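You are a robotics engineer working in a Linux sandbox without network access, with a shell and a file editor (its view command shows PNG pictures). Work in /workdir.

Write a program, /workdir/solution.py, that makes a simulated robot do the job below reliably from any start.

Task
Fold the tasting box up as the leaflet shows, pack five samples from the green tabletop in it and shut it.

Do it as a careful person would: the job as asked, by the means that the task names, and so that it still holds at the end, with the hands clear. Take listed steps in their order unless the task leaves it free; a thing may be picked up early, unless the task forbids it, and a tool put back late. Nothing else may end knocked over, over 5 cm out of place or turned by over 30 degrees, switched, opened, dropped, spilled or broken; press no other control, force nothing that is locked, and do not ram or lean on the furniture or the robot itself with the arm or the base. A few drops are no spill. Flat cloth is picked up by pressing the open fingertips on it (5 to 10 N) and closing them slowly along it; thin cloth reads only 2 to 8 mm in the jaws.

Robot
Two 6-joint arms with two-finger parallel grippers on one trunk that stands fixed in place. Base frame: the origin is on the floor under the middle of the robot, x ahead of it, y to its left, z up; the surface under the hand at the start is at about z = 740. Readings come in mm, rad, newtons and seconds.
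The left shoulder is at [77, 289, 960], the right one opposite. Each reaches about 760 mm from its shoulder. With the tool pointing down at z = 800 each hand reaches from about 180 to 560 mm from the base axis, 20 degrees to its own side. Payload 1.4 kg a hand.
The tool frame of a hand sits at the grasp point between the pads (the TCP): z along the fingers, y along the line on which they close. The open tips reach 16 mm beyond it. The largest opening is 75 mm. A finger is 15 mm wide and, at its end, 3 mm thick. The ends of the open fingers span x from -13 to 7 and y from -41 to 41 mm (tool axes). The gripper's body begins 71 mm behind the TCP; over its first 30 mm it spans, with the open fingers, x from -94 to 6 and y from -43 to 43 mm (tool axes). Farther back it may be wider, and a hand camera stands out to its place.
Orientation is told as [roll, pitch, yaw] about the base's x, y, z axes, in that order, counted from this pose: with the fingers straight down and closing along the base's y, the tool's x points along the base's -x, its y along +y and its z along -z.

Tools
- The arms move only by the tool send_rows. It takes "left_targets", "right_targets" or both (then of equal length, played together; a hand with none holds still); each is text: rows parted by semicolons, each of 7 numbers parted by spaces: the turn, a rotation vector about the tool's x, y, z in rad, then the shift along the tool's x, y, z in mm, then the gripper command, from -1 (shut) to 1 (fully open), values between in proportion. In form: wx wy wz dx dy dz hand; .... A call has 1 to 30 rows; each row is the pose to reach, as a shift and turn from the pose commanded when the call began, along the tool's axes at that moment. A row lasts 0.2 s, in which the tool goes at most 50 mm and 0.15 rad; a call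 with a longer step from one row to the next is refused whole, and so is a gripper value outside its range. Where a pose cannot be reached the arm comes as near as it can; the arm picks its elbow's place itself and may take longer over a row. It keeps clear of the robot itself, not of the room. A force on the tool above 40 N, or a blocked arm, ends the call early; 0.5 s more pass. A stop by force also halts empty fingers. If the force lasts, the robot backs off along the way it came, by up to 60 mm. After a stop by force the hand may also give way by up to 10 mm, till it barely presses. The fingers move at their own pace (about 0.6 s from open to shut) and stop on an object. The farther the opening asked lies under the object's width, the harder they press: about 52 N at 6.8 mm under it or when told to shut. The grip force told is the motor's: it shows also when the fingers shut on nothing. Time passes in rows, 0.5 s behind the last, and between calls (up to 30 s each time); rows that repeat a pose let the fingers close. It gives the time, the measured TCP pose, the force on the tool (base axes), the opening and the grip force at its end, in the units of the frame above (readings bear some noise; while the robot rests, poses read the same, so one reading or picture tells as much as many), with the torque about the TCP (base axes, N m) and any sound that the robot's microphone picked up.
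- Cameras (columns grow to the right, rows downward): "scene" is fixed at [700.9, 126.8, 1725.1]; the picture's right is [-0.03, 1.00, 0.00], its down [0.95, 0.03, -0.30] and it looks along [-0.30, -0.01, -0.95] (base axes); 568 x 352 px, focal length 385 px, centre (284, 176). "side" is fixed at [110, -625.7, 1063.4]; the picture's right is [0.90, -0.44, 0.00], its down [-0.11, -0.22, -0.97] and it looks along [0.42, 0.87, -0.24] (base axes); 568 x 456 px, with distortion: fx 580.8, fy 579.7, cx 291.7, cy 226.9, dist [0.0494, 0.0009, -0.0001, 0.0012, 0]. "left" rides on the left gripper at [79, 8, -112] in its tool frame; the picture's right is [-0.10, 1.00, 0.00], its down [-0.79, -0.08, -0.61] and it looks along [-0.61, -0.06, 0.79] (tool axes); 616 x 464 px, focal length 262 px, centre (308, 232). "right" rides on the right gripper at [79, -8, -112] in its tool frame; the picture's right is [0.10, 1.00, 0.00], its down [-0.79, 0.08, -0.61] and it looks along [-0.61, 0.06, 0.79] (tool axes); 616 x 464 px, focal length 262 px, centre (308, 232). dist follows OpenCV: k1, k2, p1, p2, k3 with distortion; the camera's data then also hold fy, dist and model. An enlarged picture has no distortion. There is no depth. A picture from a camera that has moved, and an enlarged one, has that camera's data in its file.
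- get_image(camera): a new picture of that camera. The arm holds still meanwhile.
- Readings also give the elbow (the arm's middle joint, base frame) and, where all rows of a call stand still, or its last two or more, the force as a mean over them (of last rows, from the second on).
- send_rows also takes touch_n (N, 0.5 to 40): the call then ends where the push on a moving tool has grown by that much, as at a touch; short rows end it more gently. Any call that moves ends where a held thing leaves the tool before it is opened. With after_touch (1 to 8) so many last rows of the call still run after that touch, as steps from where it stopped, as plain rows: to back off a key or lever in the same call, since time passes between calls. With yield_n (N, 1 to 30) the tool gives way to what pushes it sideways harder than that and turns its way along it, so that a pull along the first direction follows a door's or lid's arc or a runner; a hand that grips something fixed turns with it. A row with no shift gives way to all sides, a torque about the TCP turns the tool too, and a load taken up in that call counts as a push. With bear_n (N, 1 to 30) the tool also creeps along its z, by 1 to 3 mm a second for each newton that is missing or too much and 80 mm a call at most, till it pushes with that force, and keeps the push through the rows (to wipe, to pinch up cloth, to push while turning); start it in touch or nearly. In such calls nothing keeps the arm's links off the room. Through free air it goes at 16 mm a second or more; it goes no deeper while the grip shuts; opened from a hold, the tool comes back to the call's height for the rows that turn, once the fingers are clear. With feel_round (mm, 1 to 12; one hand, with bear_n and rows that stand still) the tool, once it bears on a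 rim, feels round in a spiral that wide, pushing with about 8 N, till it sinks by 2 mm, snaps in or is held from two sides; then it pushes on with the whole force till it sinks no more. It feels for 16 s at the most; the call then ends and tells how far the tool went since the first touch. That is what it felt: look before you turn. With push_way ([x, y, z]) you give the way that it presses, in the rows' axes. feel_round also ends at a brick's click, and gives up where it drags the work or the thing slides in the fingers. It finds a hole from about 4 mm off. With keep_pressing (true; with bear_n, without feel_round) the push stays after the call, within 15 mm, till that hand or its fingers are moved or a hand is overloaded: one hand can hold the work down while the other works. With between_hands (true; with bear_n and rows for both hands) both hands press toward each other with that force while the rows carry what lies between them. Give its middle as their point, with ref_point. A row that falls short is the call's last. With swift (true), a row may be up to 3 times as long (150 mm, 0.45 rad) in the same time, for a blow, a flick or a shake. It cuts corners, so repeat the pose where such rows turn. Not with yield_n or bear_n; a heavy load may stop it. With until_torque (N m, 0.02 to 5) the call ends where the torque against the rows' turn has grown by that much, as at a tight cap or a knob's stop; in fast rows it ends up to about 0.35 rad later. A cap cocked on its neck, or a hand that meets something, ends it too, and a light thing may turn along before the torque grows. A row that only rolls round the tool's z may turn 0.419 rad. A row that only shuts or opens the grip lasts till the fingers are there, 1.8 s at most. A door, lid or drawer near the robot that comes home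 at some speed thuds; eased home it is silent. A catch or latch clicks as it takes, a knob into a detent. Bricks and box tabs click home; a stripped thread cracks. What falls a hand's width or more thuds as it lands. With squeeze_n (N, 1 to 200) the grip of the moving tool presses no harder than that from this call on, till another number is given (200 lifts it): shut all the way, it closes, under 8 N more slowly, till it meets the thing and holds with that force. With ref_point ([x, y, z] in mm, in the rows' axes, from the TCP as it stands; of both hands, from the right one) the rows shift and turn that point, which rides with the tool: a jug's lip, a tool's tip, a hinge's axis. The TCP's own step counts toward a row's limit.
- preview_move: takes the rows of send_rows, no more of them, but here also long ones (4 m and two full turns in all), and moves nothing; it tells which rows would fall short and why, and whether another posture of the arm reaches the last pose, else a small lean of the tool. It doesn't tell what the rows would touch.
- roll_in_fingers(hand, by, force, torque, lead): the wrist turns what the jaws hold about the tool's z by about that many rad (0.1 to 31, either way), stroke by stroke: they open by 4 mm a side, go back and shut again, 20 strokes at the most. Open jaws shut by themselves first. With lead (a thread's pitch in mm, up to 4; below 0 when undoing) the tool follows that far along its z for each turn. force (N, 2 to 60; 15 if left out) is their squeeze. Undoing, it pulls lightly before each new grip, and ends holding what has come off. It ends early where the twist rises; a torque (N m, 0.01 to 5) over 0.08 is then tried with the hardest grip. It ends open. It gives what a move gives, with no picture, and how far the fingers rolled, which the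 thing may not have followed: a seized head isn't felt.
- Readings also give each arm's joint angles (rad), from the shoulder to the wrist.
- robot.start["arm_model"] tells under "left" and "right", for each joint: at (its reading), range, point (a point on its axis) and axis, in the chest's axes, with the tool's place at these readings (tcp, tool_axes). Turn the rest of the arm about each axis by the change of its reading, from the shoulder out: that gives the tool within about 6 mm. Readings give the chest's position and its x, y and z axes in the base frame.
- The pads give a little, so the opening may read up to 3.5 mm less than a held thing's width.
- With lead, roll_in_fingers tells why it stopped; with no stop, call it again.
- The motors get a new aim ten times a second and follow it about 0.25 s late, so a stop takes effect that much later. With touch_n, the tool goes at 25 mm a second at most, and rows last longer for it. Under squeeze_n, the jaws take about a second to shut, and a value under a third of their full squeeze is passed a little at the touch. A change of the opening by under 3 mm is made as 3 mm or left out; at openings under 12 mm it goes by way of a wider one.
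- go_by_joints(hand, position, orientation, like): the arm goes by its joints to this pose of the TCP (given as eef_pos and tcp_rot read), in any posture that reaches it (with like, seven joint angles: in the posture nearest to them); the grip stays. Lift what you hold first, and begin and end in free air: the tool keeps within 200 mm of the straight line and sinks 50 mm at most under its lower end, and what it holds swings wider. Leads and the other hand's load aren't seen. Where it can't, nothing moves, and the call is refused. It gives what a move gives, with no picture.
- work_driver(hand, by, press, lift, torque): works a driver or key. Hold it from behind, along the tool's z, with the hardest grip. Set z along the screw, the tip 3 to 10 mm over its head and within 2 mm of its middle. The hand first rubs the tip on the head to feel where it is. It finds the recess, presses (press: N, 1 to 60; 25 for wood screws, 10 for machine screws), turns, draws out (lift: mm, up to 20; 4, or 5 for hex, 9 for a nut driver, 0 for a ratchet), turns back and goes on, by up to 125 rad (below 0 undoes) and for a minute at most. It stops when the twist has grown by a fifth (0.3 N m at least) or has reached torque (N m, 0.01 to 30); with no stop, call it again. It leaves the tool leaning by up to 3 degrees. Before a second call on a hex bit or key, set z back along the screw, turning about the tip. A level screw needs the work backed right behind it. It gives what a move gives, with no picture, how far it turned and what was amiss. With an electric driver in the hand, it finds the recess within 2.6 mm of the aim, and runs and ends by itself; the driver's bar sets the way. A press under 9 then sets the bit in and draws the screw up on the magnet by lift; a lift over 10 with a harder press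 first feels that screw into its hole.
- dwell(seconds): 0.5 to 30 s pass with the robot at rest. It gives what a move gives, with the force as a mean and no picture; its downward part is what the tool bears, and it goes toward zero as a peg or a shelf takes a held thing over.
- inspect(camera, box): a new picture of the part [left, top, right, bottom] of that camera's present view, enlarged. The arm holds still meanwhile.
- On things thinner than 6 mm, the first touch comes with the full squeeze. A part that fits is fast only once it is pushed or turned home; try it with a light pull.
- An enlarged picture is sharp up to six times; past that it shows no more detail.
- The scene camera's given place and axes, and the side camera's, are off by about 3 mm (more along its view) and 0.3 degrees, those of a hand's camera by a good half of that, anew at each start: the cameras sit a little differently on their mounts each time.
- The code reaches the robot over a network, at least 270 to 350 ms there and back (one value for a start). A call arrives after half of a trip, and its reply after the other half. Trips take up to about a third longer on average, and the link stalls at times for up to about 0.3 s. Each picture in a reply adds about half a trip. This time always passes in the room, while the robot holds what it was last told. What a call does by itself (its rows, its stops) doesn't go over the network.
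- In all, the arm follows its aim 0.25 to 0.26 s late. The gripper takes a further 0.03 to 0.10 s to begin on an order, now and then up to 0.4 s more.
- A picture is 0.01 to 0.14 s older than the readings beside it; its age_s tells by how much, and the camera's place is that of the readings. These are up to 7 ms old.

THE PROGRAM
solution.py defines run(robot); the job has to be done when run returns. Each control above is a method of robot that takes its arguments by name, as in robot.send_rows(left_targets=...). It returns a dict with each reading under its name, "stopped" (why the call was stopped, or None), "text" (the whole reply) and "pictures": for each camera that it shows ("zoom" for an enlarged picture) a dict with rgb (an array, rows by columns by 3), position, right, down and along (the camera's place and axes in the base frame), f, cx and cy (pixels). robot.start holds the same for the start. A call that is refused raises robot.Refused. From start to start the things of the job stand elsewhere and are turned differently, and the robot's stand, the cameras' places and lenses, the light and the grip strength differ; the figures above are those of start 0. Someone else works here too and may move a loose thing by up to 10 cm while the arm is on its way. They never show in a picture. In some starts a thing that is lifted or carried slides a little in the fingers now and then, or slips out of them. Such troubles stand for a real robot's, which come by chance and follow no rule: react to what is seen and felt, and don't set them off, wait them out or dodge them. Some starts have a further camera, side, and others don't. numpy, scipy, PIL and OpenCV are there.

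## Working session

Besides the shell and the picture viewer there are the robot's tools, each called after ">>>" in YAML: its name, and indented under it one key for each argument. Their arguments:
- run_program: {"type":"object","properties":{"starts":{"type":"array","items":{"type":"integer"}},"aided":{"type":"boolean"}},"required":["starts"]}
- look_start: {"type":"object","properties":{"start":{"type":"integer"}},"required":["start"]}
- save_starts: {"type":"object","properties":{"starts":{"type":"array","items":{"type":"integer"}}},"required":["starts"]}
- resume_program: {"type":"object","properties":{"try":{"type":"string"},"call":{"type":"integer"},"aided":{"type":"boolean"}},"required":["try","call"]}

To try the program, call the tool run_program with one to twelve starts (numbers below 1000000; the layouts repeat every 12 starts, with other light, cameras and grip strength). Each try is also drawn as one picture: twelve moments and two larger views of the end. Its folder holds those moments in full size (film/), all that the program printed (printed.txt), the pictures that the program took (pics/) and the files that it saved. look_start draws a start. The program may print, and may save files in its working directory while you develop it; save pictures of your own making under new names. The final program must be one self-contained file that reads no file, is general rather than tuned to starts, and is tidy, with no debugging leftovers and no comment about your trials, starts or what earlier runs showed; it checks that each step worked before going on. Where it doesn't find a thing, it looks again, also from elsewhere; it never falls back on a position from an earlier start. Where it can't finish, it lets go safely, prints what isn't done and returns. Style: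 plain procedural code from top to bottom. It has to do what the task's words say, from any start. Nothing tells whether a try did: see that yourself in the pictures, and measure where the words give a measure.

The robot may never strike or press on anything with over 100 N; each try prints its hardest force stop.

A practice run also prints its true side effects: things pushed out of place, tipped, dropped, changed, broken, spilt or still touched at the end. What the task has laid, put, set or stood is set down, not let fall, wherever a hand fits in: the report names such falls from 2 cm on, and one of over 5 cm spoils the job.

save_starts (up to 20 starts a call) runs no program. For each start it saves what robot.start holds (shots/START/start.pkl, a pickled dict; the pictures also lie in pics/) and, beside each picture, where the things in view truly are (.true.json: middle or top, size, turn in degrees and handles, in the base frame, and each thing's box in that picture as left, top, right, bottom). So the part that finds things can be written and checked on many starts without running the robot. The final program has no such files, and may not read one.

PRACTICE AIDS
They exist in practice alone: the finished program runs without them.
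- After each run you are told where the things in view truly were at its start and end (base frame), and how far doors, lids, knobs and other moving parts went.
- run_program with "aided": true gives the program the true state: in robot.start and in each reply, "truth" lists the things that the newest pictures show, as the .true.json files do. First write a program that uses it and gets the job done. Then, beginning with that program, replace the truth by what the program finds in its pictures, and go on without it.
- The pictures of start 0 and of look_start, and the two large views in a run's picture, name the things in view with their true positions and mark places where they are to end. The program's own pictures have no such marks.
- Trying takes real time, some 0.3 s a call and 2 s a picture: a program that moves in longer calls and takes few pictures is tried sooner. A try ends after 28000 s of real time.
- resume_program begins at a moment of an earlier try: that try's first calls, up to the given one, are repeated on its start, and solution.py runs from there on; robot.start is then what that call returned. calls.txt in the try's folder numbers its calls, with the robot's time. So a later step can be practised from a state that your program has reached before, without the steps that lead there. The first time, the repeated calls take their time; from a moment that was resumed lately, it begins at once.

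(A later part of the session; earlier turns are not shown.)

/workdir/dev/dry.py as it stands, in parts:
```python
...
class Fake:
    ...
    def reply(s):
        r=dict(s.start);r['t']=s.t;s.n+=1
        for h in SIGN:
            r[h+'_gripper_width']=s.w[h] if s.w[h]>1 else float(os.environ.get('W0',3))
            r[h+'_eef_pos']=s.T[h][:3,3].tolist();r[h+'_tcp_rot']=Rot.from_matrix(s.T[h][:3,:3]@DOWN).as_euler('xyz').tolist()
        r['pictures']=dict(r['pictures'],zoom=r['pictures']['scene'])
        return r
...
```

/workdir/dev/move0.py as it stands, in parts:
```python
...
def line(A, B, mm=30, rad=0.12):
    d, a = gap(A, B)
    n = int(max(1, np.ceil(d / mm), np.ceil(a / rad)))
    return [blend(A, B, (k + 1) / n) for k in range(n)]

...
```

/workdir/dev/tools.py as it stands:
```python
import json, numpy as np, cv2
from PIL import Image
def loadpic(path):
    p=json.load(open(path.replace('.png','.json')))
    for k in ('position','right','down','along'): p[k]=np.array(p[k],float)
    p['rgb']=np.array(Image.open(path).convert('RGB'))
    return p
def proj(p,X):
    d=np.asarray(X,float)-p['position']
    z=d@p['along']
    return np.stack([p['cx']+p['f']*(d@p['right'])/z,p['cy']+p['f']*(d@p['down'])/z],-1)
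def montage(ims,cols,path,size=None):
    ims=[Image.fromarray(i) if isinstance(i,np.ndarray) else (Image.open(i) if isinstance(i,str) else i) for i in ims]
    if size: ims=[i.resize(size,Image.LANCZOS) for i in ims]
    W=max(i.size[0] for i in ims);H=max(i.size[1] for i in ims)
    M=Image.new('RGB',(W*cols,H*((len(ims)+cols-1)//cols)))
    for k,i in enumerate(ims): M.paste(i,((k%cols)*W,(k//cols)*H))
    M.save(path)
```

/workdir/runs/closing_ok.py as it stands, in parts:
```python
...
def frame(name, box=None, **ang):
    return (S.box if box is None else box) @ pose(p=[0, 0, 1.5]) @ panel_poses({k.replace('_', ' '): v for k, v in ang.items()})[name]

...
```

View /tmp/m.png

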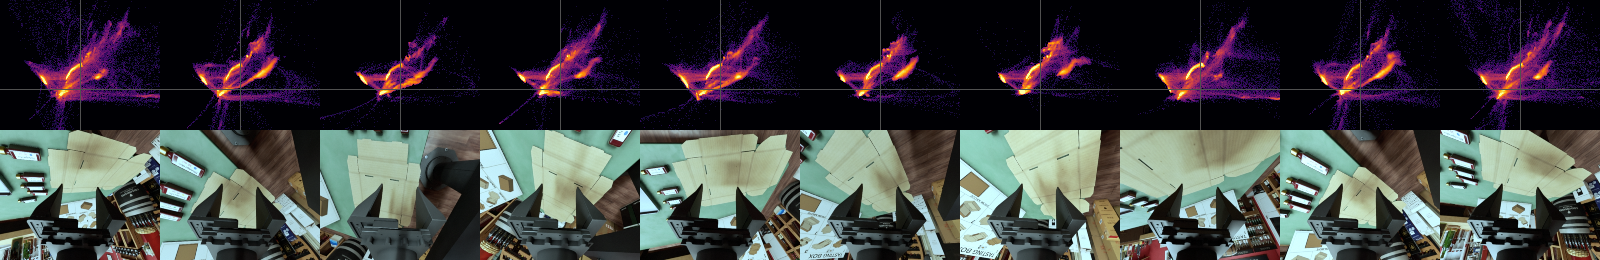

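```bash
mkdir -p /workdir/dev/final && cd /workdir/dev/final && cat > a_kin.py <<'E'
"""Folds the tasting box as its leaflet shows, packs five samples in it and shuts it.

Lengths are in mm. The box's frame has its origin under the middle of its floor, u along the front wall
(the 'near' end at -u, the 'far' end at +u), v from the front wall toward the lid, and z up.
"""
from types import SimpleNamespace

import cv2
import numpy as np
from scipy import ndimage
from scipy.optimize import least_squares
from scipy.spatial.transform import Rotation

L, R = 'left', 'right'
SIGN = {L: 1.0, R: -1.0}
TABLE = 740.0
S = SimpleNamespace()


class Stuck(Exception):
    """A step that could not be done."""


# ---------------------------------------------------------------- poses

DOWN = np.diag([-1.0, 1.0, -1.0])
X, Y, Z = np.eye(3)


def pose(turn=None, place=(0, 0, 0)):
    T = np.eye(4)
    if turn is not None:
        T[:3, :3] = turn
    T[:3, 3] = place
    return T


def shift(*by):
    return pose(None, np.hstack(by))


def inv(T):
    return pose(T[:3, :3].T, -T[:3, :3].T @ T[:3, 3])


def apply(T, points):
    return np.asarray(points, float) @ T[:3, :3].T + T[:3, 3]


def rot(axis, rad):
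    x, y, z = axis
    K = np.array([[0, -z, y], [z, 0, -x], [-y, x, 0]])
    return np.eye(3) + np.sin(rad) * K + (1 - np.cos(rad)) * K @ K


def turn_about(point, axis, degrees):
    turn = rot(axis, np.radians(degrees))
    return pose(turn, point - turn @ point)


def from_vector(x):
    return pose(Rotation.from_rotvec(x[:3]).as_matrix(), x[3:6])


def turn_vector(T):
    return Rotation.from_matrix(T[:3, :3]).as_rotvec()


def blend(A, B, part, at=(0, 0, 0)):
    """The pose that far from A to B, with the tool's point `at` on a straight line."""
    turn = A[:3, :3] @ Rotation.from_rotvec(turn_vector(inv(A) @ B) * part).as_matrix()
    return pose(turn, (1 - part) * apply(A, at) + part * apply(B, at) - turn @ at)


def steps(A, B, mm, rad):
    D = inv(A) @ B
    return int(max(1, np.ceil(np.linalg.norm(D[:3, 3]) / mm), np.ceil(np.linalg.norm(turn_vector(D)) / rad)))


# ---------------------------------------------------------------- the arms

JOINT_LOW = np.array([-2.583, -1.536, 0.035, -1.536, 0.035, -2.059])
JOINT_HIGH = np.array([3.019, 2.059, 3.054, 1.536, 3.107, 2.059])
JOINT_ZERO = np.array([0, 0, np.pi / 2, 0, np.pi / 2, 0])
JOINT_PLACES = np.array([[0, 0, 0], [20, 0, 0], [20, 0, 264], [265, 0, 324], [339, 0, 324], [339, 0, 324.0]])
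TOOL_AT_ZERO = pose(rot(Y, np.pi / 2), (505.3, 0, 280))
LINK_KG = np.array([0, 1.47, 0.98, 0.47, 0.4, 0.7])


def arm_base(hand):
    return np.array([60, 300 * SIGN[hand], 960])


def chain(hand, q):
    """The tool's pose for these joint angles, and a point and the direction of each joint's axis."""
    s = SIGN[hand]
    T, places, axes = shift(arm_base(hand)), [], []
    for place, axis, rad in zip(JOINT_PLACES, (-s * Z, Y, Y, Y, s * Z, -s * X), q - JOINT_ZERO):
        places.append(apply(T, place))
        axes.append(T[:3, :3] @ axis)
        T = T @ turn_about(place, axis, np.degrees(rad))
    return T @ TOOL_AT_ZERO, np.array(places), np.array(axes)


def jacobian(hand, q):
    T, places, axes = chain(hand, q)
    return np.vstack([np.cross(axes, T[:3, 3] - places).T, axes.T])


def weight_torques(hand, q):
    T, places, axes = chain(hand, q)
    middles = np.vstack([places[0], (places[1:4] + places[2:5]) / 2, places[4] + np.outer([10, 80], T[:3, 2])])
    levers = np.cumsum((LINK_KG[:, None] * middles)[::-1], 0)[::-1] - np.cumsum(LINK_KG[::-1])[::-1, None] * places
    return (np.cross(levers, -9.81e-3 * Z) * axes).sum(1)


def solve_joints(hand, T):
    """Elbow-up joint angles for a tool pose, and how far (rad, or mm / 100) they stay within the arm's limits."""
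    s = SIGN[hand]
    wrist = T[:3, 3] - 166.3 * T[:3, 2] - 44 * T[:3, 0] - arm_base(hand)
    bearing = np.arctan2(wrist[1], wrist[0])
    turn = rot(Z, -bearing) @ T[:3, :3]
    swing = np.arcsin(np.clip(turn[1, 2], -1, 1))
    pitch = (np.arctan2(-turn[2, 2], turn[0, 2]) + np.pi / 2) % (2 * np.pi) - np.pi / 2
    x = rot(Z, -swing) @ rot(Y, -pitch) @ turn[:, 0]
    out, up = np.hypot(*wrist[:2]) - 20 - 74 * np.cos(pitch), wrist[2] + 74 * np.sin(pitch)
    upper, fore, span = 264.0, np.hypot(245, 60), np.hypot(out, up)
    bend = np.arccos(np.clip((span ** 2 - upper ** 2 - fore ** 2) / (2 * upper * fore), -1, 1))
    shoulder = np.arctan2(out, up) - np.arctan2(fore * np.sin(bend), upper + fore * np.cos(bend))
    elbow = bend + np.arctan2(60, 245)
    q = np.array([-s * bearing, shoulder, elbow, pitch - shoulder - elbow + np.pi / 2, np.pi / 2 + s * swing,
                  -s * np.arctan2(x[1], -x[2])])
    return q, min((q - JOINT_LOW).min(), (JOINT_HIGH - q).min(), (upper + fore - span) / 100)


# What sets the true hand apart from its reading, in mrad and mm: joint offsets, sag per N m of weight,
# backlash, the place of the arm's base, and the camera's place on its mount.
USUAL_ERRORS = np.array([0] * 6 + [0, 1, 1, 8, 15, 0] + [-3, -1.5, -1, -1, -1, -1] + [0] * 12, float)
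ERROR_SPREAD = np.array([25] * 6 + [0.01, 1.5, 1.5, 10, 15, 0.01] + [1.5] * 6 + [20] * 3 + [8] * 3 + [3] * 3 + [1.7] * 3)


def true_tool(hand, q, drag=0, errors=None):
    """Where the tool truly is at these joint readings; drag (-1 to 1) is the way each motor last pulled."""
    e = S.errors[hand] if errors is None else errors
    T = chain(hand, q + (e[:6] + e[6:12] * weight_torques(hand, q) + e[12:18] * drag) / 1000)[0]
    return shift(arm_base(hand)) @ from_vector(np.r_[e[18:21] / 1000, e[21:24]]) @ shift(-arm_base(hand)) @ T


def joints_for(hand, T):
    """The joint readings at which the tool truly has this pose, and their margin."""
    aim = T
    for _ in range(2):
        aim = aim @ inv(true_tool(hand, solve_joints(hand, aim)[0])) @ T
    return solve_joints(hand, aim)


def read_pose(reply, hand):
    turn = Rotation.from_euler('xyz', reply[hand + '_tcp_rot']).as_matrix() @ DOWN
    return pose(turn, reply[hand + '_eef_pos'])
E
cat > b_box.py <<'E'
# ---------------------------------------------------------------- the box and the samples

CARD = 3.0
NEAR, FAR = -1, 1
END = {NEAR: 'near', FAR: 'far'}
SIDE_U, SIDE_HEIGHT, EAR_V, WALL_V, LID_V, FLAP_V = 96.5, 51.0, 73.3, 76.5, 127.7, 270.2


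def mirrored(points):
    return points + [(-u, v) for u, v in points[::-1]]


def make_panels():
    """name: (parent, a point of the crease, the crease's axis, outline), in the flat blank."""
    panels = {
        'floor': (None, None, None, mirrored([(96.5, -76.5), (96.5, 76.5)])),
        'front': ('floor', -WALL_V * Y, -X, mirrored([(96.5, -76.5), (97.6, -82), (97.6, -127.5)])),
        'top': ('front', -127.5 * Y, -X, mirrored([(93.6, -127.5), (93.6, -134.3)])),
        'inner': ('top', -134.3 * Y, -X, mirrored([(93.5, -134.3), (90.7, -182.5), (70.5, -182.5), (68.8, -185.4),
                                                   (37.2, -185.4), (35.5, -182.5)])),
        'back': ('floor', WALL_V * Y, X, mirrored([(96.3, 76.5), (96.3, 127.7)])),
        'lid': ('back', LID_V * Y, X, mirrored([(92.2, 127.7), (92.2, 270.2)])),
        'flap': ('lid', FLAP_V * Y, X, mirrored([(86.8, 270.2), (75.3, 312.4)])),
    }
    side = np.array([(96.5, -73.3), (147.3, -73.3), (147.3, 73.3), (96.5, 73.3)])
    ear = np.array([(99.5, 73.3), (145.3, 73.3), (145.3, 112.5), (135.2, 131.8), (99.5, 131.8)])
    wing = np.array([(92.2, 134), (100.5, 135.5), (109, 141), (117.5, 151), (126, 164), (134.6, 180.7),
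                     (134.6, 246.7), (92.2, 263)])
    for s, end in END.items():
        panels[end + ' side'] = ('floor', s * SIDE_U * X, -s * Y, side * (s, 1))
        panels[end + ' front ear'] = (end + ' side', -EAR_V * Y, -X, ear * (s, -1))
        panels[end + ' back ear'] = (end + ' side', EAR_V * Y, X, ear * (s, 1))
        panels[end + ' wing'] = ('lid', s * 92.2 * X, -s * Y, wing * (s, 1))
    return panels


PANELS = make_panels()
PLACE = ('x', 'y', 'yaw')


def frame_of(thing):
    """The frame of a box or sample, given as a dict of x, y, yaw and perhaps z, tilt and roll (degrees)."""
    turn = rot(Z, np.radians(thing['yaw'])) @ rot(X, np.radians(thing.get('tilt', 0)))
    turn = turn @ rot(Y, np.radians(thing.get('roll', 0)))
    return pose(turn, (thing['x'], thing['y'], TABLE + thing.get('z', 0)))


def panel_frames(box):
    """Each panel's frame; the box's dict also holds the creases' angles under the panels' names."""
    frames = {'floor': frame_of(box) @ shift(0, 0, CARD / 2)}
    for name, (parent, point, axis, _) in PANELS.items():
        if parent:
            frames[name] = frames[parent] @ turn_about(point, axis, box.get(name, 0))
    return frames


def make_shape(plates, frames, is_thing, is_ground):
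    """A thing made of plates (part, outline, lowest z, highest z), with points on their edges and inside them."""
    layers, rim, inside = [], [], []
    names = list(dict.fromkeys(plate[0] for plate in plates))
    for name, outline, low, high in plates:
        part, outline = names.index(name), np.array(outline, float)
        following = np.roll(outline, -1, 0)
        edges = [(np.r_[a, z], np.r_[b, z]) for z in (low, high) for a, b in zip(outline, following)]
        layers += [(part, np.c_[outline, [z] * len(outline)]) for z in np.linspace(low, high, 2 + int(high - low) // 2)]
        for a, b in edges:
            length = np.linalg.norm(b - a)
            count = int(length / 5)
            rim += [np.r_[part, a + (b - a) * (k + 0.5) / count, (b - a) / length] for k in range(count)]
        pitch = max(6.0, np.ptp(outline, axis=0).min() / 5)
        grid = [np.arange(a + pitch / 2, b, pitch) for a, b in zip(outline.min(0), outline.max(0))]
        inside += [(part, u, v, (low + high) / 2) for u in grid[0] for v in grid[1]
                   if cv2.pointPolygonTest(outline.astype(np.float32), (u, v), False) > 0]
    return SimpleNamespace(names=names, frames=frames, layers=layers, rim=np.array(rim), inside=np.array(inside),
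                           is_thing=is_thing, is_ground=is_ground)


BOX = make_shape([(name, panel[3], -CARD / 2, CARD / 2) for name, panel in PANELS.items()], panel_frames,
                 lambda view: view.card, lambda view: view.green + view.wood)
SAMPLE = make_shape([('body', mirrored([(11.5, -19), (11.5, 41)]), 1, 21), ('body', mirrored([(6, -42), (6, -19)]), 6, 16)],
                    lambda sample: {'body': frame_of(sample)}, lambda view: 1 - view.green, lambda view: view.green)


def placed(shape, thing, rows):
    """Points of the shape, given as rows of (part, u, v, z), in the base frame."""
    frames = shape.frames(thing)
    T = np.array([frames[name] for name in shape.names])[rows[:, 0].astype(int)]
    return np.einsum('nij,nj->ni', T[:, :3, :3], rows[:, 1:4]) + T[:, :3, 3]
E
cat > c_vision.py <<'E'
# ---------------------------------------------------------------- pictures

def ramp(x, low, high):
    return np.clip((x - low) / (high - low), 0, 1)


def log_colours(rgb):
    rgb = cv2.GaussianBlur(rgb.astype(np.float32), (0, 0), 0.8) + 4
    return np.log(rgb[..., :2] / rgb[..., 1:]), rgb.max(2)


def colour_cast(rgb):
    """The colour that this camera gives to grey: the point from which green, card and wood fan out."""
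    colours, brightness = log_colours(rgb)
    counts = np.histogram2d(*colours[brightness > 50].T, bins=200, range=[(-1, 1)] * 2)[0]
    a, b = np.meshgrid(*[np.linspace(-0.6, 0.6, 121)] * 2, indexing='ij')
    hue, depth = np.degrees(np.arctan2(b, a)), np.hypot(a, b)
    fan = np.exp(-((a - 0.03) ** 2 + (b - 0.03) ** 2) / 0.003) - 0.5 * ((hue > 145) | (hue < 5)) * ramp(depth, 0.03, 0.1)
    for way, low, high in ((122, 0.12, 0.35), (59, 0.22, 0.55), (30, 0.25, 0.6)):
        fan += np.exp(-(depth * np.radians(hue - way) / 0.04) ** 2) * (depth > low) * (depth < high)
    score = cv2.filter2D(np.sqrt(counts), -1, fan, borderType=cv2.BORDER_CONSTANT)[60:140, 60:140]
    return (np.array(np.unravel_index(score.argmax(), score.shape)) - 39.5) / 100


def make_view(picture, cast):
    """A picture with its camera's pose, and how much each pixel looks like card, tabletop, wood and a sample's red."""
    rgb, f, centre = picture['rgb'], picture['f'], np.array([picture['cx'], picture['cy']]) - 0.5
    if picture.get('dist') is not None:
        lens, plain = (np.array([[f, 0, centre[0]], [0, fy, centre[1]], [0, 0, 1]]) for fy in (picture['fy'], f))
        rgb = cv2.undistort(rgb, lens, np.array(picture['dist'], float), None, plain)
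    colours, brightness = log_colours(rgb)
    colours -= cast.astype(np.float32)
    hue = np.degrees(np.arctan2(colours[..., 1], colours[..., 0]))
    depth = np.linalg.norm(colours, axis=2)

    def like(a, b, c, d, least):
        return ramp(hue, a, b) * ramp(hue, d, c) * ramp(depth, least, 2 * least) * ramp(brightness, 22, 45)

    turn = Rotation.from_matrix(np.c_[picture['right'], picture['down'], picture['along']]).as_matrix()
    return SimpleNamespace(camera=pose(turn, picture['position']), f=f, centre=centre, colours=colours,
                           card=like(40, 48, 82, 94, 0.08), green=like(86, 98, 150, 170, 0.045),
                           wood=like(8, 16, 36, 44, 0.1), red=like(-20, -10, 12, 20, 0.3))


def project(view, points):
    """Pixels of points in the base frame; those behind the camera fall far outside the picture."""
    p = apply(inv(view.camera), points)
    return np.where(p[..., 2:] > 5, view.centre + view.f * p[..., :2] / np.maximum(p[..., 2:], 5), -9999.0)


def values(image, pixels):
    return ndimage.map_coordinates(image, [pixels[..., 1], pixels[..., 0]], order=1)


def silhouette(view, shape, thing, scale=2):
    mask = np.zeros([int(scale * n) for n in view.card.shape], np.uint8)
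    frames = shape.frames(thing)
    for part, outline in shape.layers:
        p = apply(inv(view.camera) @ frames[shape.names[part]], outline)
        if p[:, 2].min() < 10:
            cut = []
            for a, b in zip(p, np.roll(p, -1, 0)):
                cut += [a] * bool(a[2] >= 10)
                if (a[2] >= 10) != (b[2] >= 10):
                    cut.append(a + (b - a) * (10 - a[2]) / (b[2] - a[2]))
            p = np.array(cut)
        if len(p):
            pixels = (view.centre + view.f * p[:, :2] / p[:, 2:] + 0.5) * scale - 0.5
            cv2.fillPoly(mask, [np.round(pixels * 8).astype(np.int32)], 1, shift=3)
    return mask


def outline_points(view, shape, thing):
    """The shape's rim points that lie on its outline in this view, their pixels and their outward directions."""
    rim = shape.rim
    pixels = project(view, placed(shape, thing, rim))
    along = project(view, placed(shape, thing, rim[:, :4] + np.c_[0 * rim[:, 0], rim[:, 4:]])) - pixels
    length = np.linalg.norm(along, axis=1)
    normals = along[:, ::-1] * (1, -1) / np.maximum(length, 1e-6)[:, None]
    probes = pixels[:, None] + np.array([-4, -1.5, 1.5, 3, 5, -3, -5])[:, None] * normals[:, None]
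    covered = values(silhouette(view, shape, thing), (probes + 0.5) * 2 - 0.5) > 0
    plus = covered[:, :2].all(1) & ~covered[:, 2:5].any(1)
    minus = covered[:, 2:4].all(1) & ~covered[:, [1, 5, 6]].any(1)
    in_picture = ((pixels > 6) & (pixels < np.array(view.card.shape[::-1]) - 7)).all(1)
    keep = (plus | minus) & in_picture & (length > 0.1)
    return rim[keep], pixels[keep], (normals * np.where(plus, 1, -1)[:, None])[keep]


def find_edges(view, shape, thing, reach):
    """For points of the outline: where the thing meets the ground, within `reach` pixels across the outline."""
    rim, pixels, normals = outline_points(view, shape, thing)
    offsets = np.arange(-reach - 4, reach + 4.1, 0.5)
    lines = pixels[:, None] + offsets[:, None] * normals[:, None]
    within = ndimage.uniform_filter1d(values(shape.is_thing(view), lines), 5, axis=1)[:, 2:-14]
    beyond = ndimage.uniform_filter1d(values(shape.is_ground(view), lines), 5, axis=1)[:, 14:-2]
    score = within * beyond * (1 - 0.3 * np.abs(offsets[8:-8]) / reach)
    score = ndimage.gaussian_filter1d(score, 2, axis=1)
    best, rows = score.argmax(1), np.arange(len(rim))[:, None]
    window = lines[rows, best[:, None] + np.arange(17)]
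    colours = np.stack([values(view.colours[..., k], window) for k in (0, 1)], -1)
    inner, outer = colours[:, :3].mean(1, keepdims=True), colours[:, -3:].mean(1, keepdims=True)
    share = np.clip(((colours - outer) * (inner - outer)).sum(2) / (((inner - outer) ** 2).sum(2) + 1e-6), 0, 1)
    edge = offsets[best + 8] + (share.sum(1) - 8.5) / 2
    found = score.max(1, initial=0) > 0.35
    return rim[found], normals[found], (pixels + edge[:, None] * normals)[found]


def refine(views, shape, thing, spread, reaches=(16, 10, 6, 4, 3)):
    """Fits the entries of `thing` named in `spread` (how far each may be off) to its outline. Also their covariance."""
    names, thing = list(spread), dict(thing)
    prior, weights = np.array([thing.get(name, 0.0) for name in names]), 1 / np.array(list(spread.values())) ** 2
    x = prior.copy()
    for reach in reaches:
        edges = [find_edges(view, shape, thing, reach) for view in views]

        def misses(x):
            guess = {**thing, **dict(zip(names, x))}
            return np.concatenate([((project(view, placed(shape, guess, rim)) - goals) * normals).sum(1)
                                   for view, (rim, normals, goals) in zip(views, edges)])

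        miss = misses(x)
        J = np.array([(misses(x + 0.01 * step) - miss) / 0.01 for step in np.eye(len(x))]).T
        change = np.zeros(len(x))
        for scale in np.geomspace(reach, max(0.7, reach / 5), 6):
            w = 0.25 / (1 + ((miss + J @ change) / scale) ** 2) ** 2
            information = J.T @ (w[:, None] * J) + np.diag(weights)
            change = -np.linalg.solve(information, J.T @ (w * miss) + weights * (x - prior))
        x = x + change
        thing.update(zip(names, x.tolist()))
    return thing, np.linalg.inv(information)


def agreement(views, shape, thing):
    """How many points of the outline the pictures bear out, and how many they contradict."""
    good = bad = 0
    for view in views:
        _, pixels, normals = outline_points(view, shape, thing)
        own, ground = shape.is_thing(view), shape.is_ground(view)
        within, beyond = pixels - 3.5 * normals, pixels + 3.5 * normals
        good += ((values(own, within) > 0.5) & (values(ground, beyond) > 0.5)).sum()
        bad += ((values(ground, within) > 0.5) | ((values(view.card, beyond) > 0.5) & (shape is BOX))).sum()
    return int(good), int(bad)


def search(views, shape, thing, mm, degrees):
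    """The place within that distance and turn at which the thing covers most of its colour and least of the ground."""
    evidence = [ndimage.uniform_filter(shape.is_thing(view) - 1.5 * shape.is_ground(view), 5) for view in views]
    thing = dict(thing)
    while True:
        count = int(np.clip(mm / 12, 4, 20))
        grid = np.stack(np.meshgrid(*[np.linspace(-mm, mm, 2 * count + 1)] * 2, [0]), -1).reshape(-1, 3)
        best = []
        for yaw in thing['yaw'] + np.linspace(-degrees, degrees, 2 * int(np.clip(degrees / 6, 3, 30)) + 1):
            points = placed(shape, {**thing, 'yaw': yaw}, shape.inside)[None] + grid[:, None]
            score = sum(values(e, project(view, points)).sum(1) for view, e in zip(views, evidence))
            score -= np.linalg.norm(grid, axis=1) / 50 + abs(yaw - thing['yaw']) / 20
            best.append((score.max(), yaw, *grid[score.argmax()]))
        _, thing['yaw'], dx, dy, _ = max(best)
        thing['x'] += dx
        thing['y'] += dy
        if mm < 25:
            return thing
        mm, degrees = 20, 6


def scan(views, box, name, angles):
    """The angle of this crease at which the box's silhouette fits the pictures best."""
    evidence = [cv2.resize(view.card - view.green - view.wood, None, fx=0.5, fy=0.5, interpolation=cv2.INTER_AREA)
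                for view in views]

    def score(angle):
        masks = [silhouette(view, BOX, {**box, name: angle}, 0.5) for view in views]
        covered = sum((e[:len(m), :m.shape[1]] * m).sum() for e, m in zip(evidence, masks))
        return covered - abs(angle - box.get(name, 0)) / 2

    return float(max(angles, key=score))
E
cat > /workdir/dev/fin.py <<'E'
# loads the final program's pieces into the caller's namespace, plus offline helpers
import glob,pickle,json,sys,time
for f in sorted(glob.glob('/workdir/dev/final/[a-z]_*.py')): exec(compile(open(f).read(),f,'exec'))
exec(open('/workdir/dev/tools.py').read())
np.set_printoptions(precision=2,suppress=True,linewidth=200)
def shot(n):
    s=pickle.load(open(f'/workdir/shots/{n}/start.pkl','rb'))
    tr=[x for f in glob.glob(f'/workdir/shots/{n}/pics/*.true.json') for x in (lambda j:j if isinstance(j,list) else j.get('things',j))(json.load(open(f)))]
    b=[x for x in tr if x['name']=='tasting box'][0]
    return s,dict(x=b['centre'][0],y=b['centre'][1],yaw=b['yaw']),sorted({(*x['centre'][:2],x['yaw']) for x in tr if x['name']=='sample'})
def draw(rgb,view,shape,thing,k=1):
    I=cv2.resize(rgb,None,fx=k,fy=k,interpolation=cv2.INTER_CUBIC)
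    for p in outline_points(view,shape,thing)[1]: cv2.circle(I,tuple(int(round(((c+.5)*k-.5)*8)) for c in p),6,(0,0,255),-1,cv2.LINE_AA,3)
    for p in find_edges(view,shape,thing,3)[2]: cv2.circle(I,tuple(int(round(((c+.5)*k-.5)*8)) for c in p),5,(255,0,0),-1,cv2.LINE_AA,3)
    return I
def classes(v): return (np.dstack([v.card+v.red,v.green+v.card*.8,v.wood+v.red]).clip(0,1)*255).astype(np.uint8)
E
cat > /tmp/v1.py <<'E'
exec(open('/workdir/dev/fin.py').read())
ims=[]
for n in range(32):
    s,tb,_=shot(n); out=[]
    V={}
    for c in ('scene','left','right'):
        p=s['pictures'][c]; cast=colour_cast(p['rgb']); V[c]=make_view(p,cast); out.append('%s%s%s'%(c[0],cast,'D' if 'dist' in p else ''))
        if np.abs(cast).max()>.06 or n in(6,17): ims+=[cv2.resize(p['rgb'],(308,232)),cv2.resize(classes(V[c]),(308,232))]
    t=time.time(); b=search([V['scene']],BOX,dict(x=430,y=90,yaw=0),240,60); t1=time.time()-t
    b2,C=refine([V['scene']],BOX,b,dict(x=20,y=20,yaw=6),(8,5,3,3))
    print(n,*out,np.array([b[k]-tb[k] for k in PLACE]),np.array([b2[k]-tb[k] for k in PLACE]),agreement([V['scene']],BOX,b2),'%.1f %.1f'%(t1,time.time()-t-t1))
montage(ims[:36],6,'/tmp/m.png')
E
python3 /tmp/v1.py
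```

```text
0 s[0.04 0.04] l[0.01 0.04] r[-0.23 -0.1 ] [-1.  6.  1.] [ 3.11 -0.36 -0.23] (365, 137) 2.6 0.0
1 s[0.1  0.07] l[ 0.01 -0.01] r[0.01 0.01] [-1.  3.  1.] [ 1.57 -0.61  0.27] (571, 6) 2.6 0.0
2 s[0.03 0.01] l[0.01 0.04] r[-0.04 -0.01] [-24. -10.  51.] [-14.62 -19.6   50.04] (110, 138) 2.5 0.0
3 s[ 0.01 -0.03] l[ 0.01 -0.04] r[ 0.01 -0.03] [-7.  0.  0.] [-4.03 -4.02 -0.02] (514, 21) 2.5 0.0
4 s[0.04 0.01] l[0.06 0.04] r[0.07 0.01] [4. 0. 0.] [ 2.74 -1.51  0.64] (357, 25) 2.3 0.0
5 s[0.04 0.01] l[0.07 0.01] r[ 0.01 -0.03] [1. 6. 0.] [ 0.92  4.63 -0.15] (536, 27) 2.2 0.0
6 s[0.06 0.04] l[0.04 0.04] r[0.06 0.01] [ 3.  1. -1.] [ 2.81 -2.98 -0.44] (569, 4) 2.2 0.0
7 s[-0.04 -0.01] l[-0.01  0.01] r[0.01 0.03] [-7. -8.  1.] [-4.34 -4.22  0.52] (467, 24) 2.5 0.0
8 s[ 0.03 -0.01] l[0.06 0.01] r[ 0.01 -0.01] [1. 0. 1.] [-1.54 -1.93  0.43] (445, 62) 2.5 0.0
9 s[0.01 0.01] l[0.06 0.04] r[-0.01  0.01] [-3. 11. -1.] [ 1.07  6.04 -0.33] (461, 32) 2.7 0.0
10 s[0.06 0.04] l[-0.01  0.06] r[0.03 0.01] [ 3. -7.  0.] [ 2.64 -9.88 -0.4 ] (512, 15) 2.7 0.0
11 s[0.04 0.04] l[-0.01  0.04] r[-0.1  -0.04] [6. 1. 1.] [ 6.14  0.8  -0.  ] (430, 26) 2.5 0.0
12 s[-0.01  0.01] l[-0.01  0.01] r[0.07 0.01] [-6. -4. -1.] [-2.47 -0.76 -0.27] (443, 29) 2.6 0.0
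13 s[-0.09 -0.09] l[0.09 0.04] r[0.07 0.01] [ 1. -4.  1.] [-0.05 -7.13  0.19] (381, 9) 2.7 0.0
14 s[ 0.04 -0.01] l[ 0.01 -0.04] r[ 0.01 -0.03] [-5.  7.  1.] [-3.01  2.45  0.83] (266, 29) 2.6 0.0
15 s[ 0.01 -0.01] l[0.03 0.01] r[-0.04 -0.01] [5. 2. 0.] [ 5.85 -2.89  0.03] (416, 6) 2.6 0.0
16 s[0.04 0.01] l[0.03 0.01] r[-0.01 -0.01] [-1.  0.  0.] [ 0.42 -2.32  0.23] (348, 39) 2.6 0.0
17 s[0.04 0.04] l[0.03 0.01] r[0.1  0.06] [-4.  6.  0.] [ 0.54  7.12 -0.53] (451, 78) 2.6 0.0
18 s[-0.09 -0.04] l[0.04 0.01] r[0.03 0.01] [-9.  6. -1.] [-6.14  4.72 -0.26] (572, 6) 2.7 0.0
19 s[0.04 0.04] l[0.03 0.06] r[0.04 0.04] [-2.  4.  1.] [-3.65  1.08  0.14] (371, 49) 2.6 0.0
20 s[ 0.04 -0.01] l[0.04 0.01] r[ 0.04 -0.01] [1. 0. 1.] [-3.8  -0.61  0.17] (462, 117) 2.6 0.0
21 s[ 0.04 -0.04] l[ 0.04 -0.01] r[ 0.01 -0.03] [2. 6. 1.] [-0.11 -0.47  0.19] (404, 17) 2.7 0.0
22 s[ 0.01 -0.01] l[-0.01 -0.01] r[-0.01 -0.04] [-9.  5.  0.] [-6.76  0.96 -0.28] (461, 27) 2.5 0.0
23 s[-0.04 -0.01] l[0.01 0.04] r[0.01 0.04] [-4.  1. -1.] [ 0.66 -1.19 -0.19] (463, 44) 2.6 0.0
24 s[0.03 0.04] l[0.04 0.12] r[0.06 0.07] [-1.  6.  1.] [-1.14  0.33 -0.03] (416, 20) 2.8 0.0
25 s[0.07 0.03] l[0.04 0.01] r[0.04 0.01] [1. 3. 1.] [4.19 0.01 0.08] (481, 13) 2.7 0.0
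26 s[ 0.04 -0.01] l[ 0.03 -0.03] r[ 0.01 -0.03] [-10.   7.   1.] [-7.22  9.91  0.24] (401, 58) 2.6 0.0
27 s[0.04 0.01] l[ 0.03 -0.03] r[ 0.04 -0.01] [3. 0. 0.] [ 3.15 -1.5  -0.06] (511, 17) 2.6 0.0
28 s[0.01 0.01] l[-0.01 -0.01] r[-0.03 -0.04] [4. 0. 0.] [ 2.15 -3.87  0.68] (325, 29) 2.6 0.0
29 s[0.1  0.04] l[-0.01  0.01] r[0.04 0.01] [1. 6. 0.] [ 1.8   8.1  -0.28] (483, 59) 2.3 0.0
30 s[0.04 0.03] l[0.03 0.01] r[0.04 0.03] [-2.  6. -1.] [-3.78  0.33 -0.16] (414, 16) 2.3 0.0
31 s[0.01 0.04] l[0.03 0.06] r[0.06 0.07] [-2. -3.  1.] [-4.21 -6.15  0.27] (438, 43) 2.4 0.0
```

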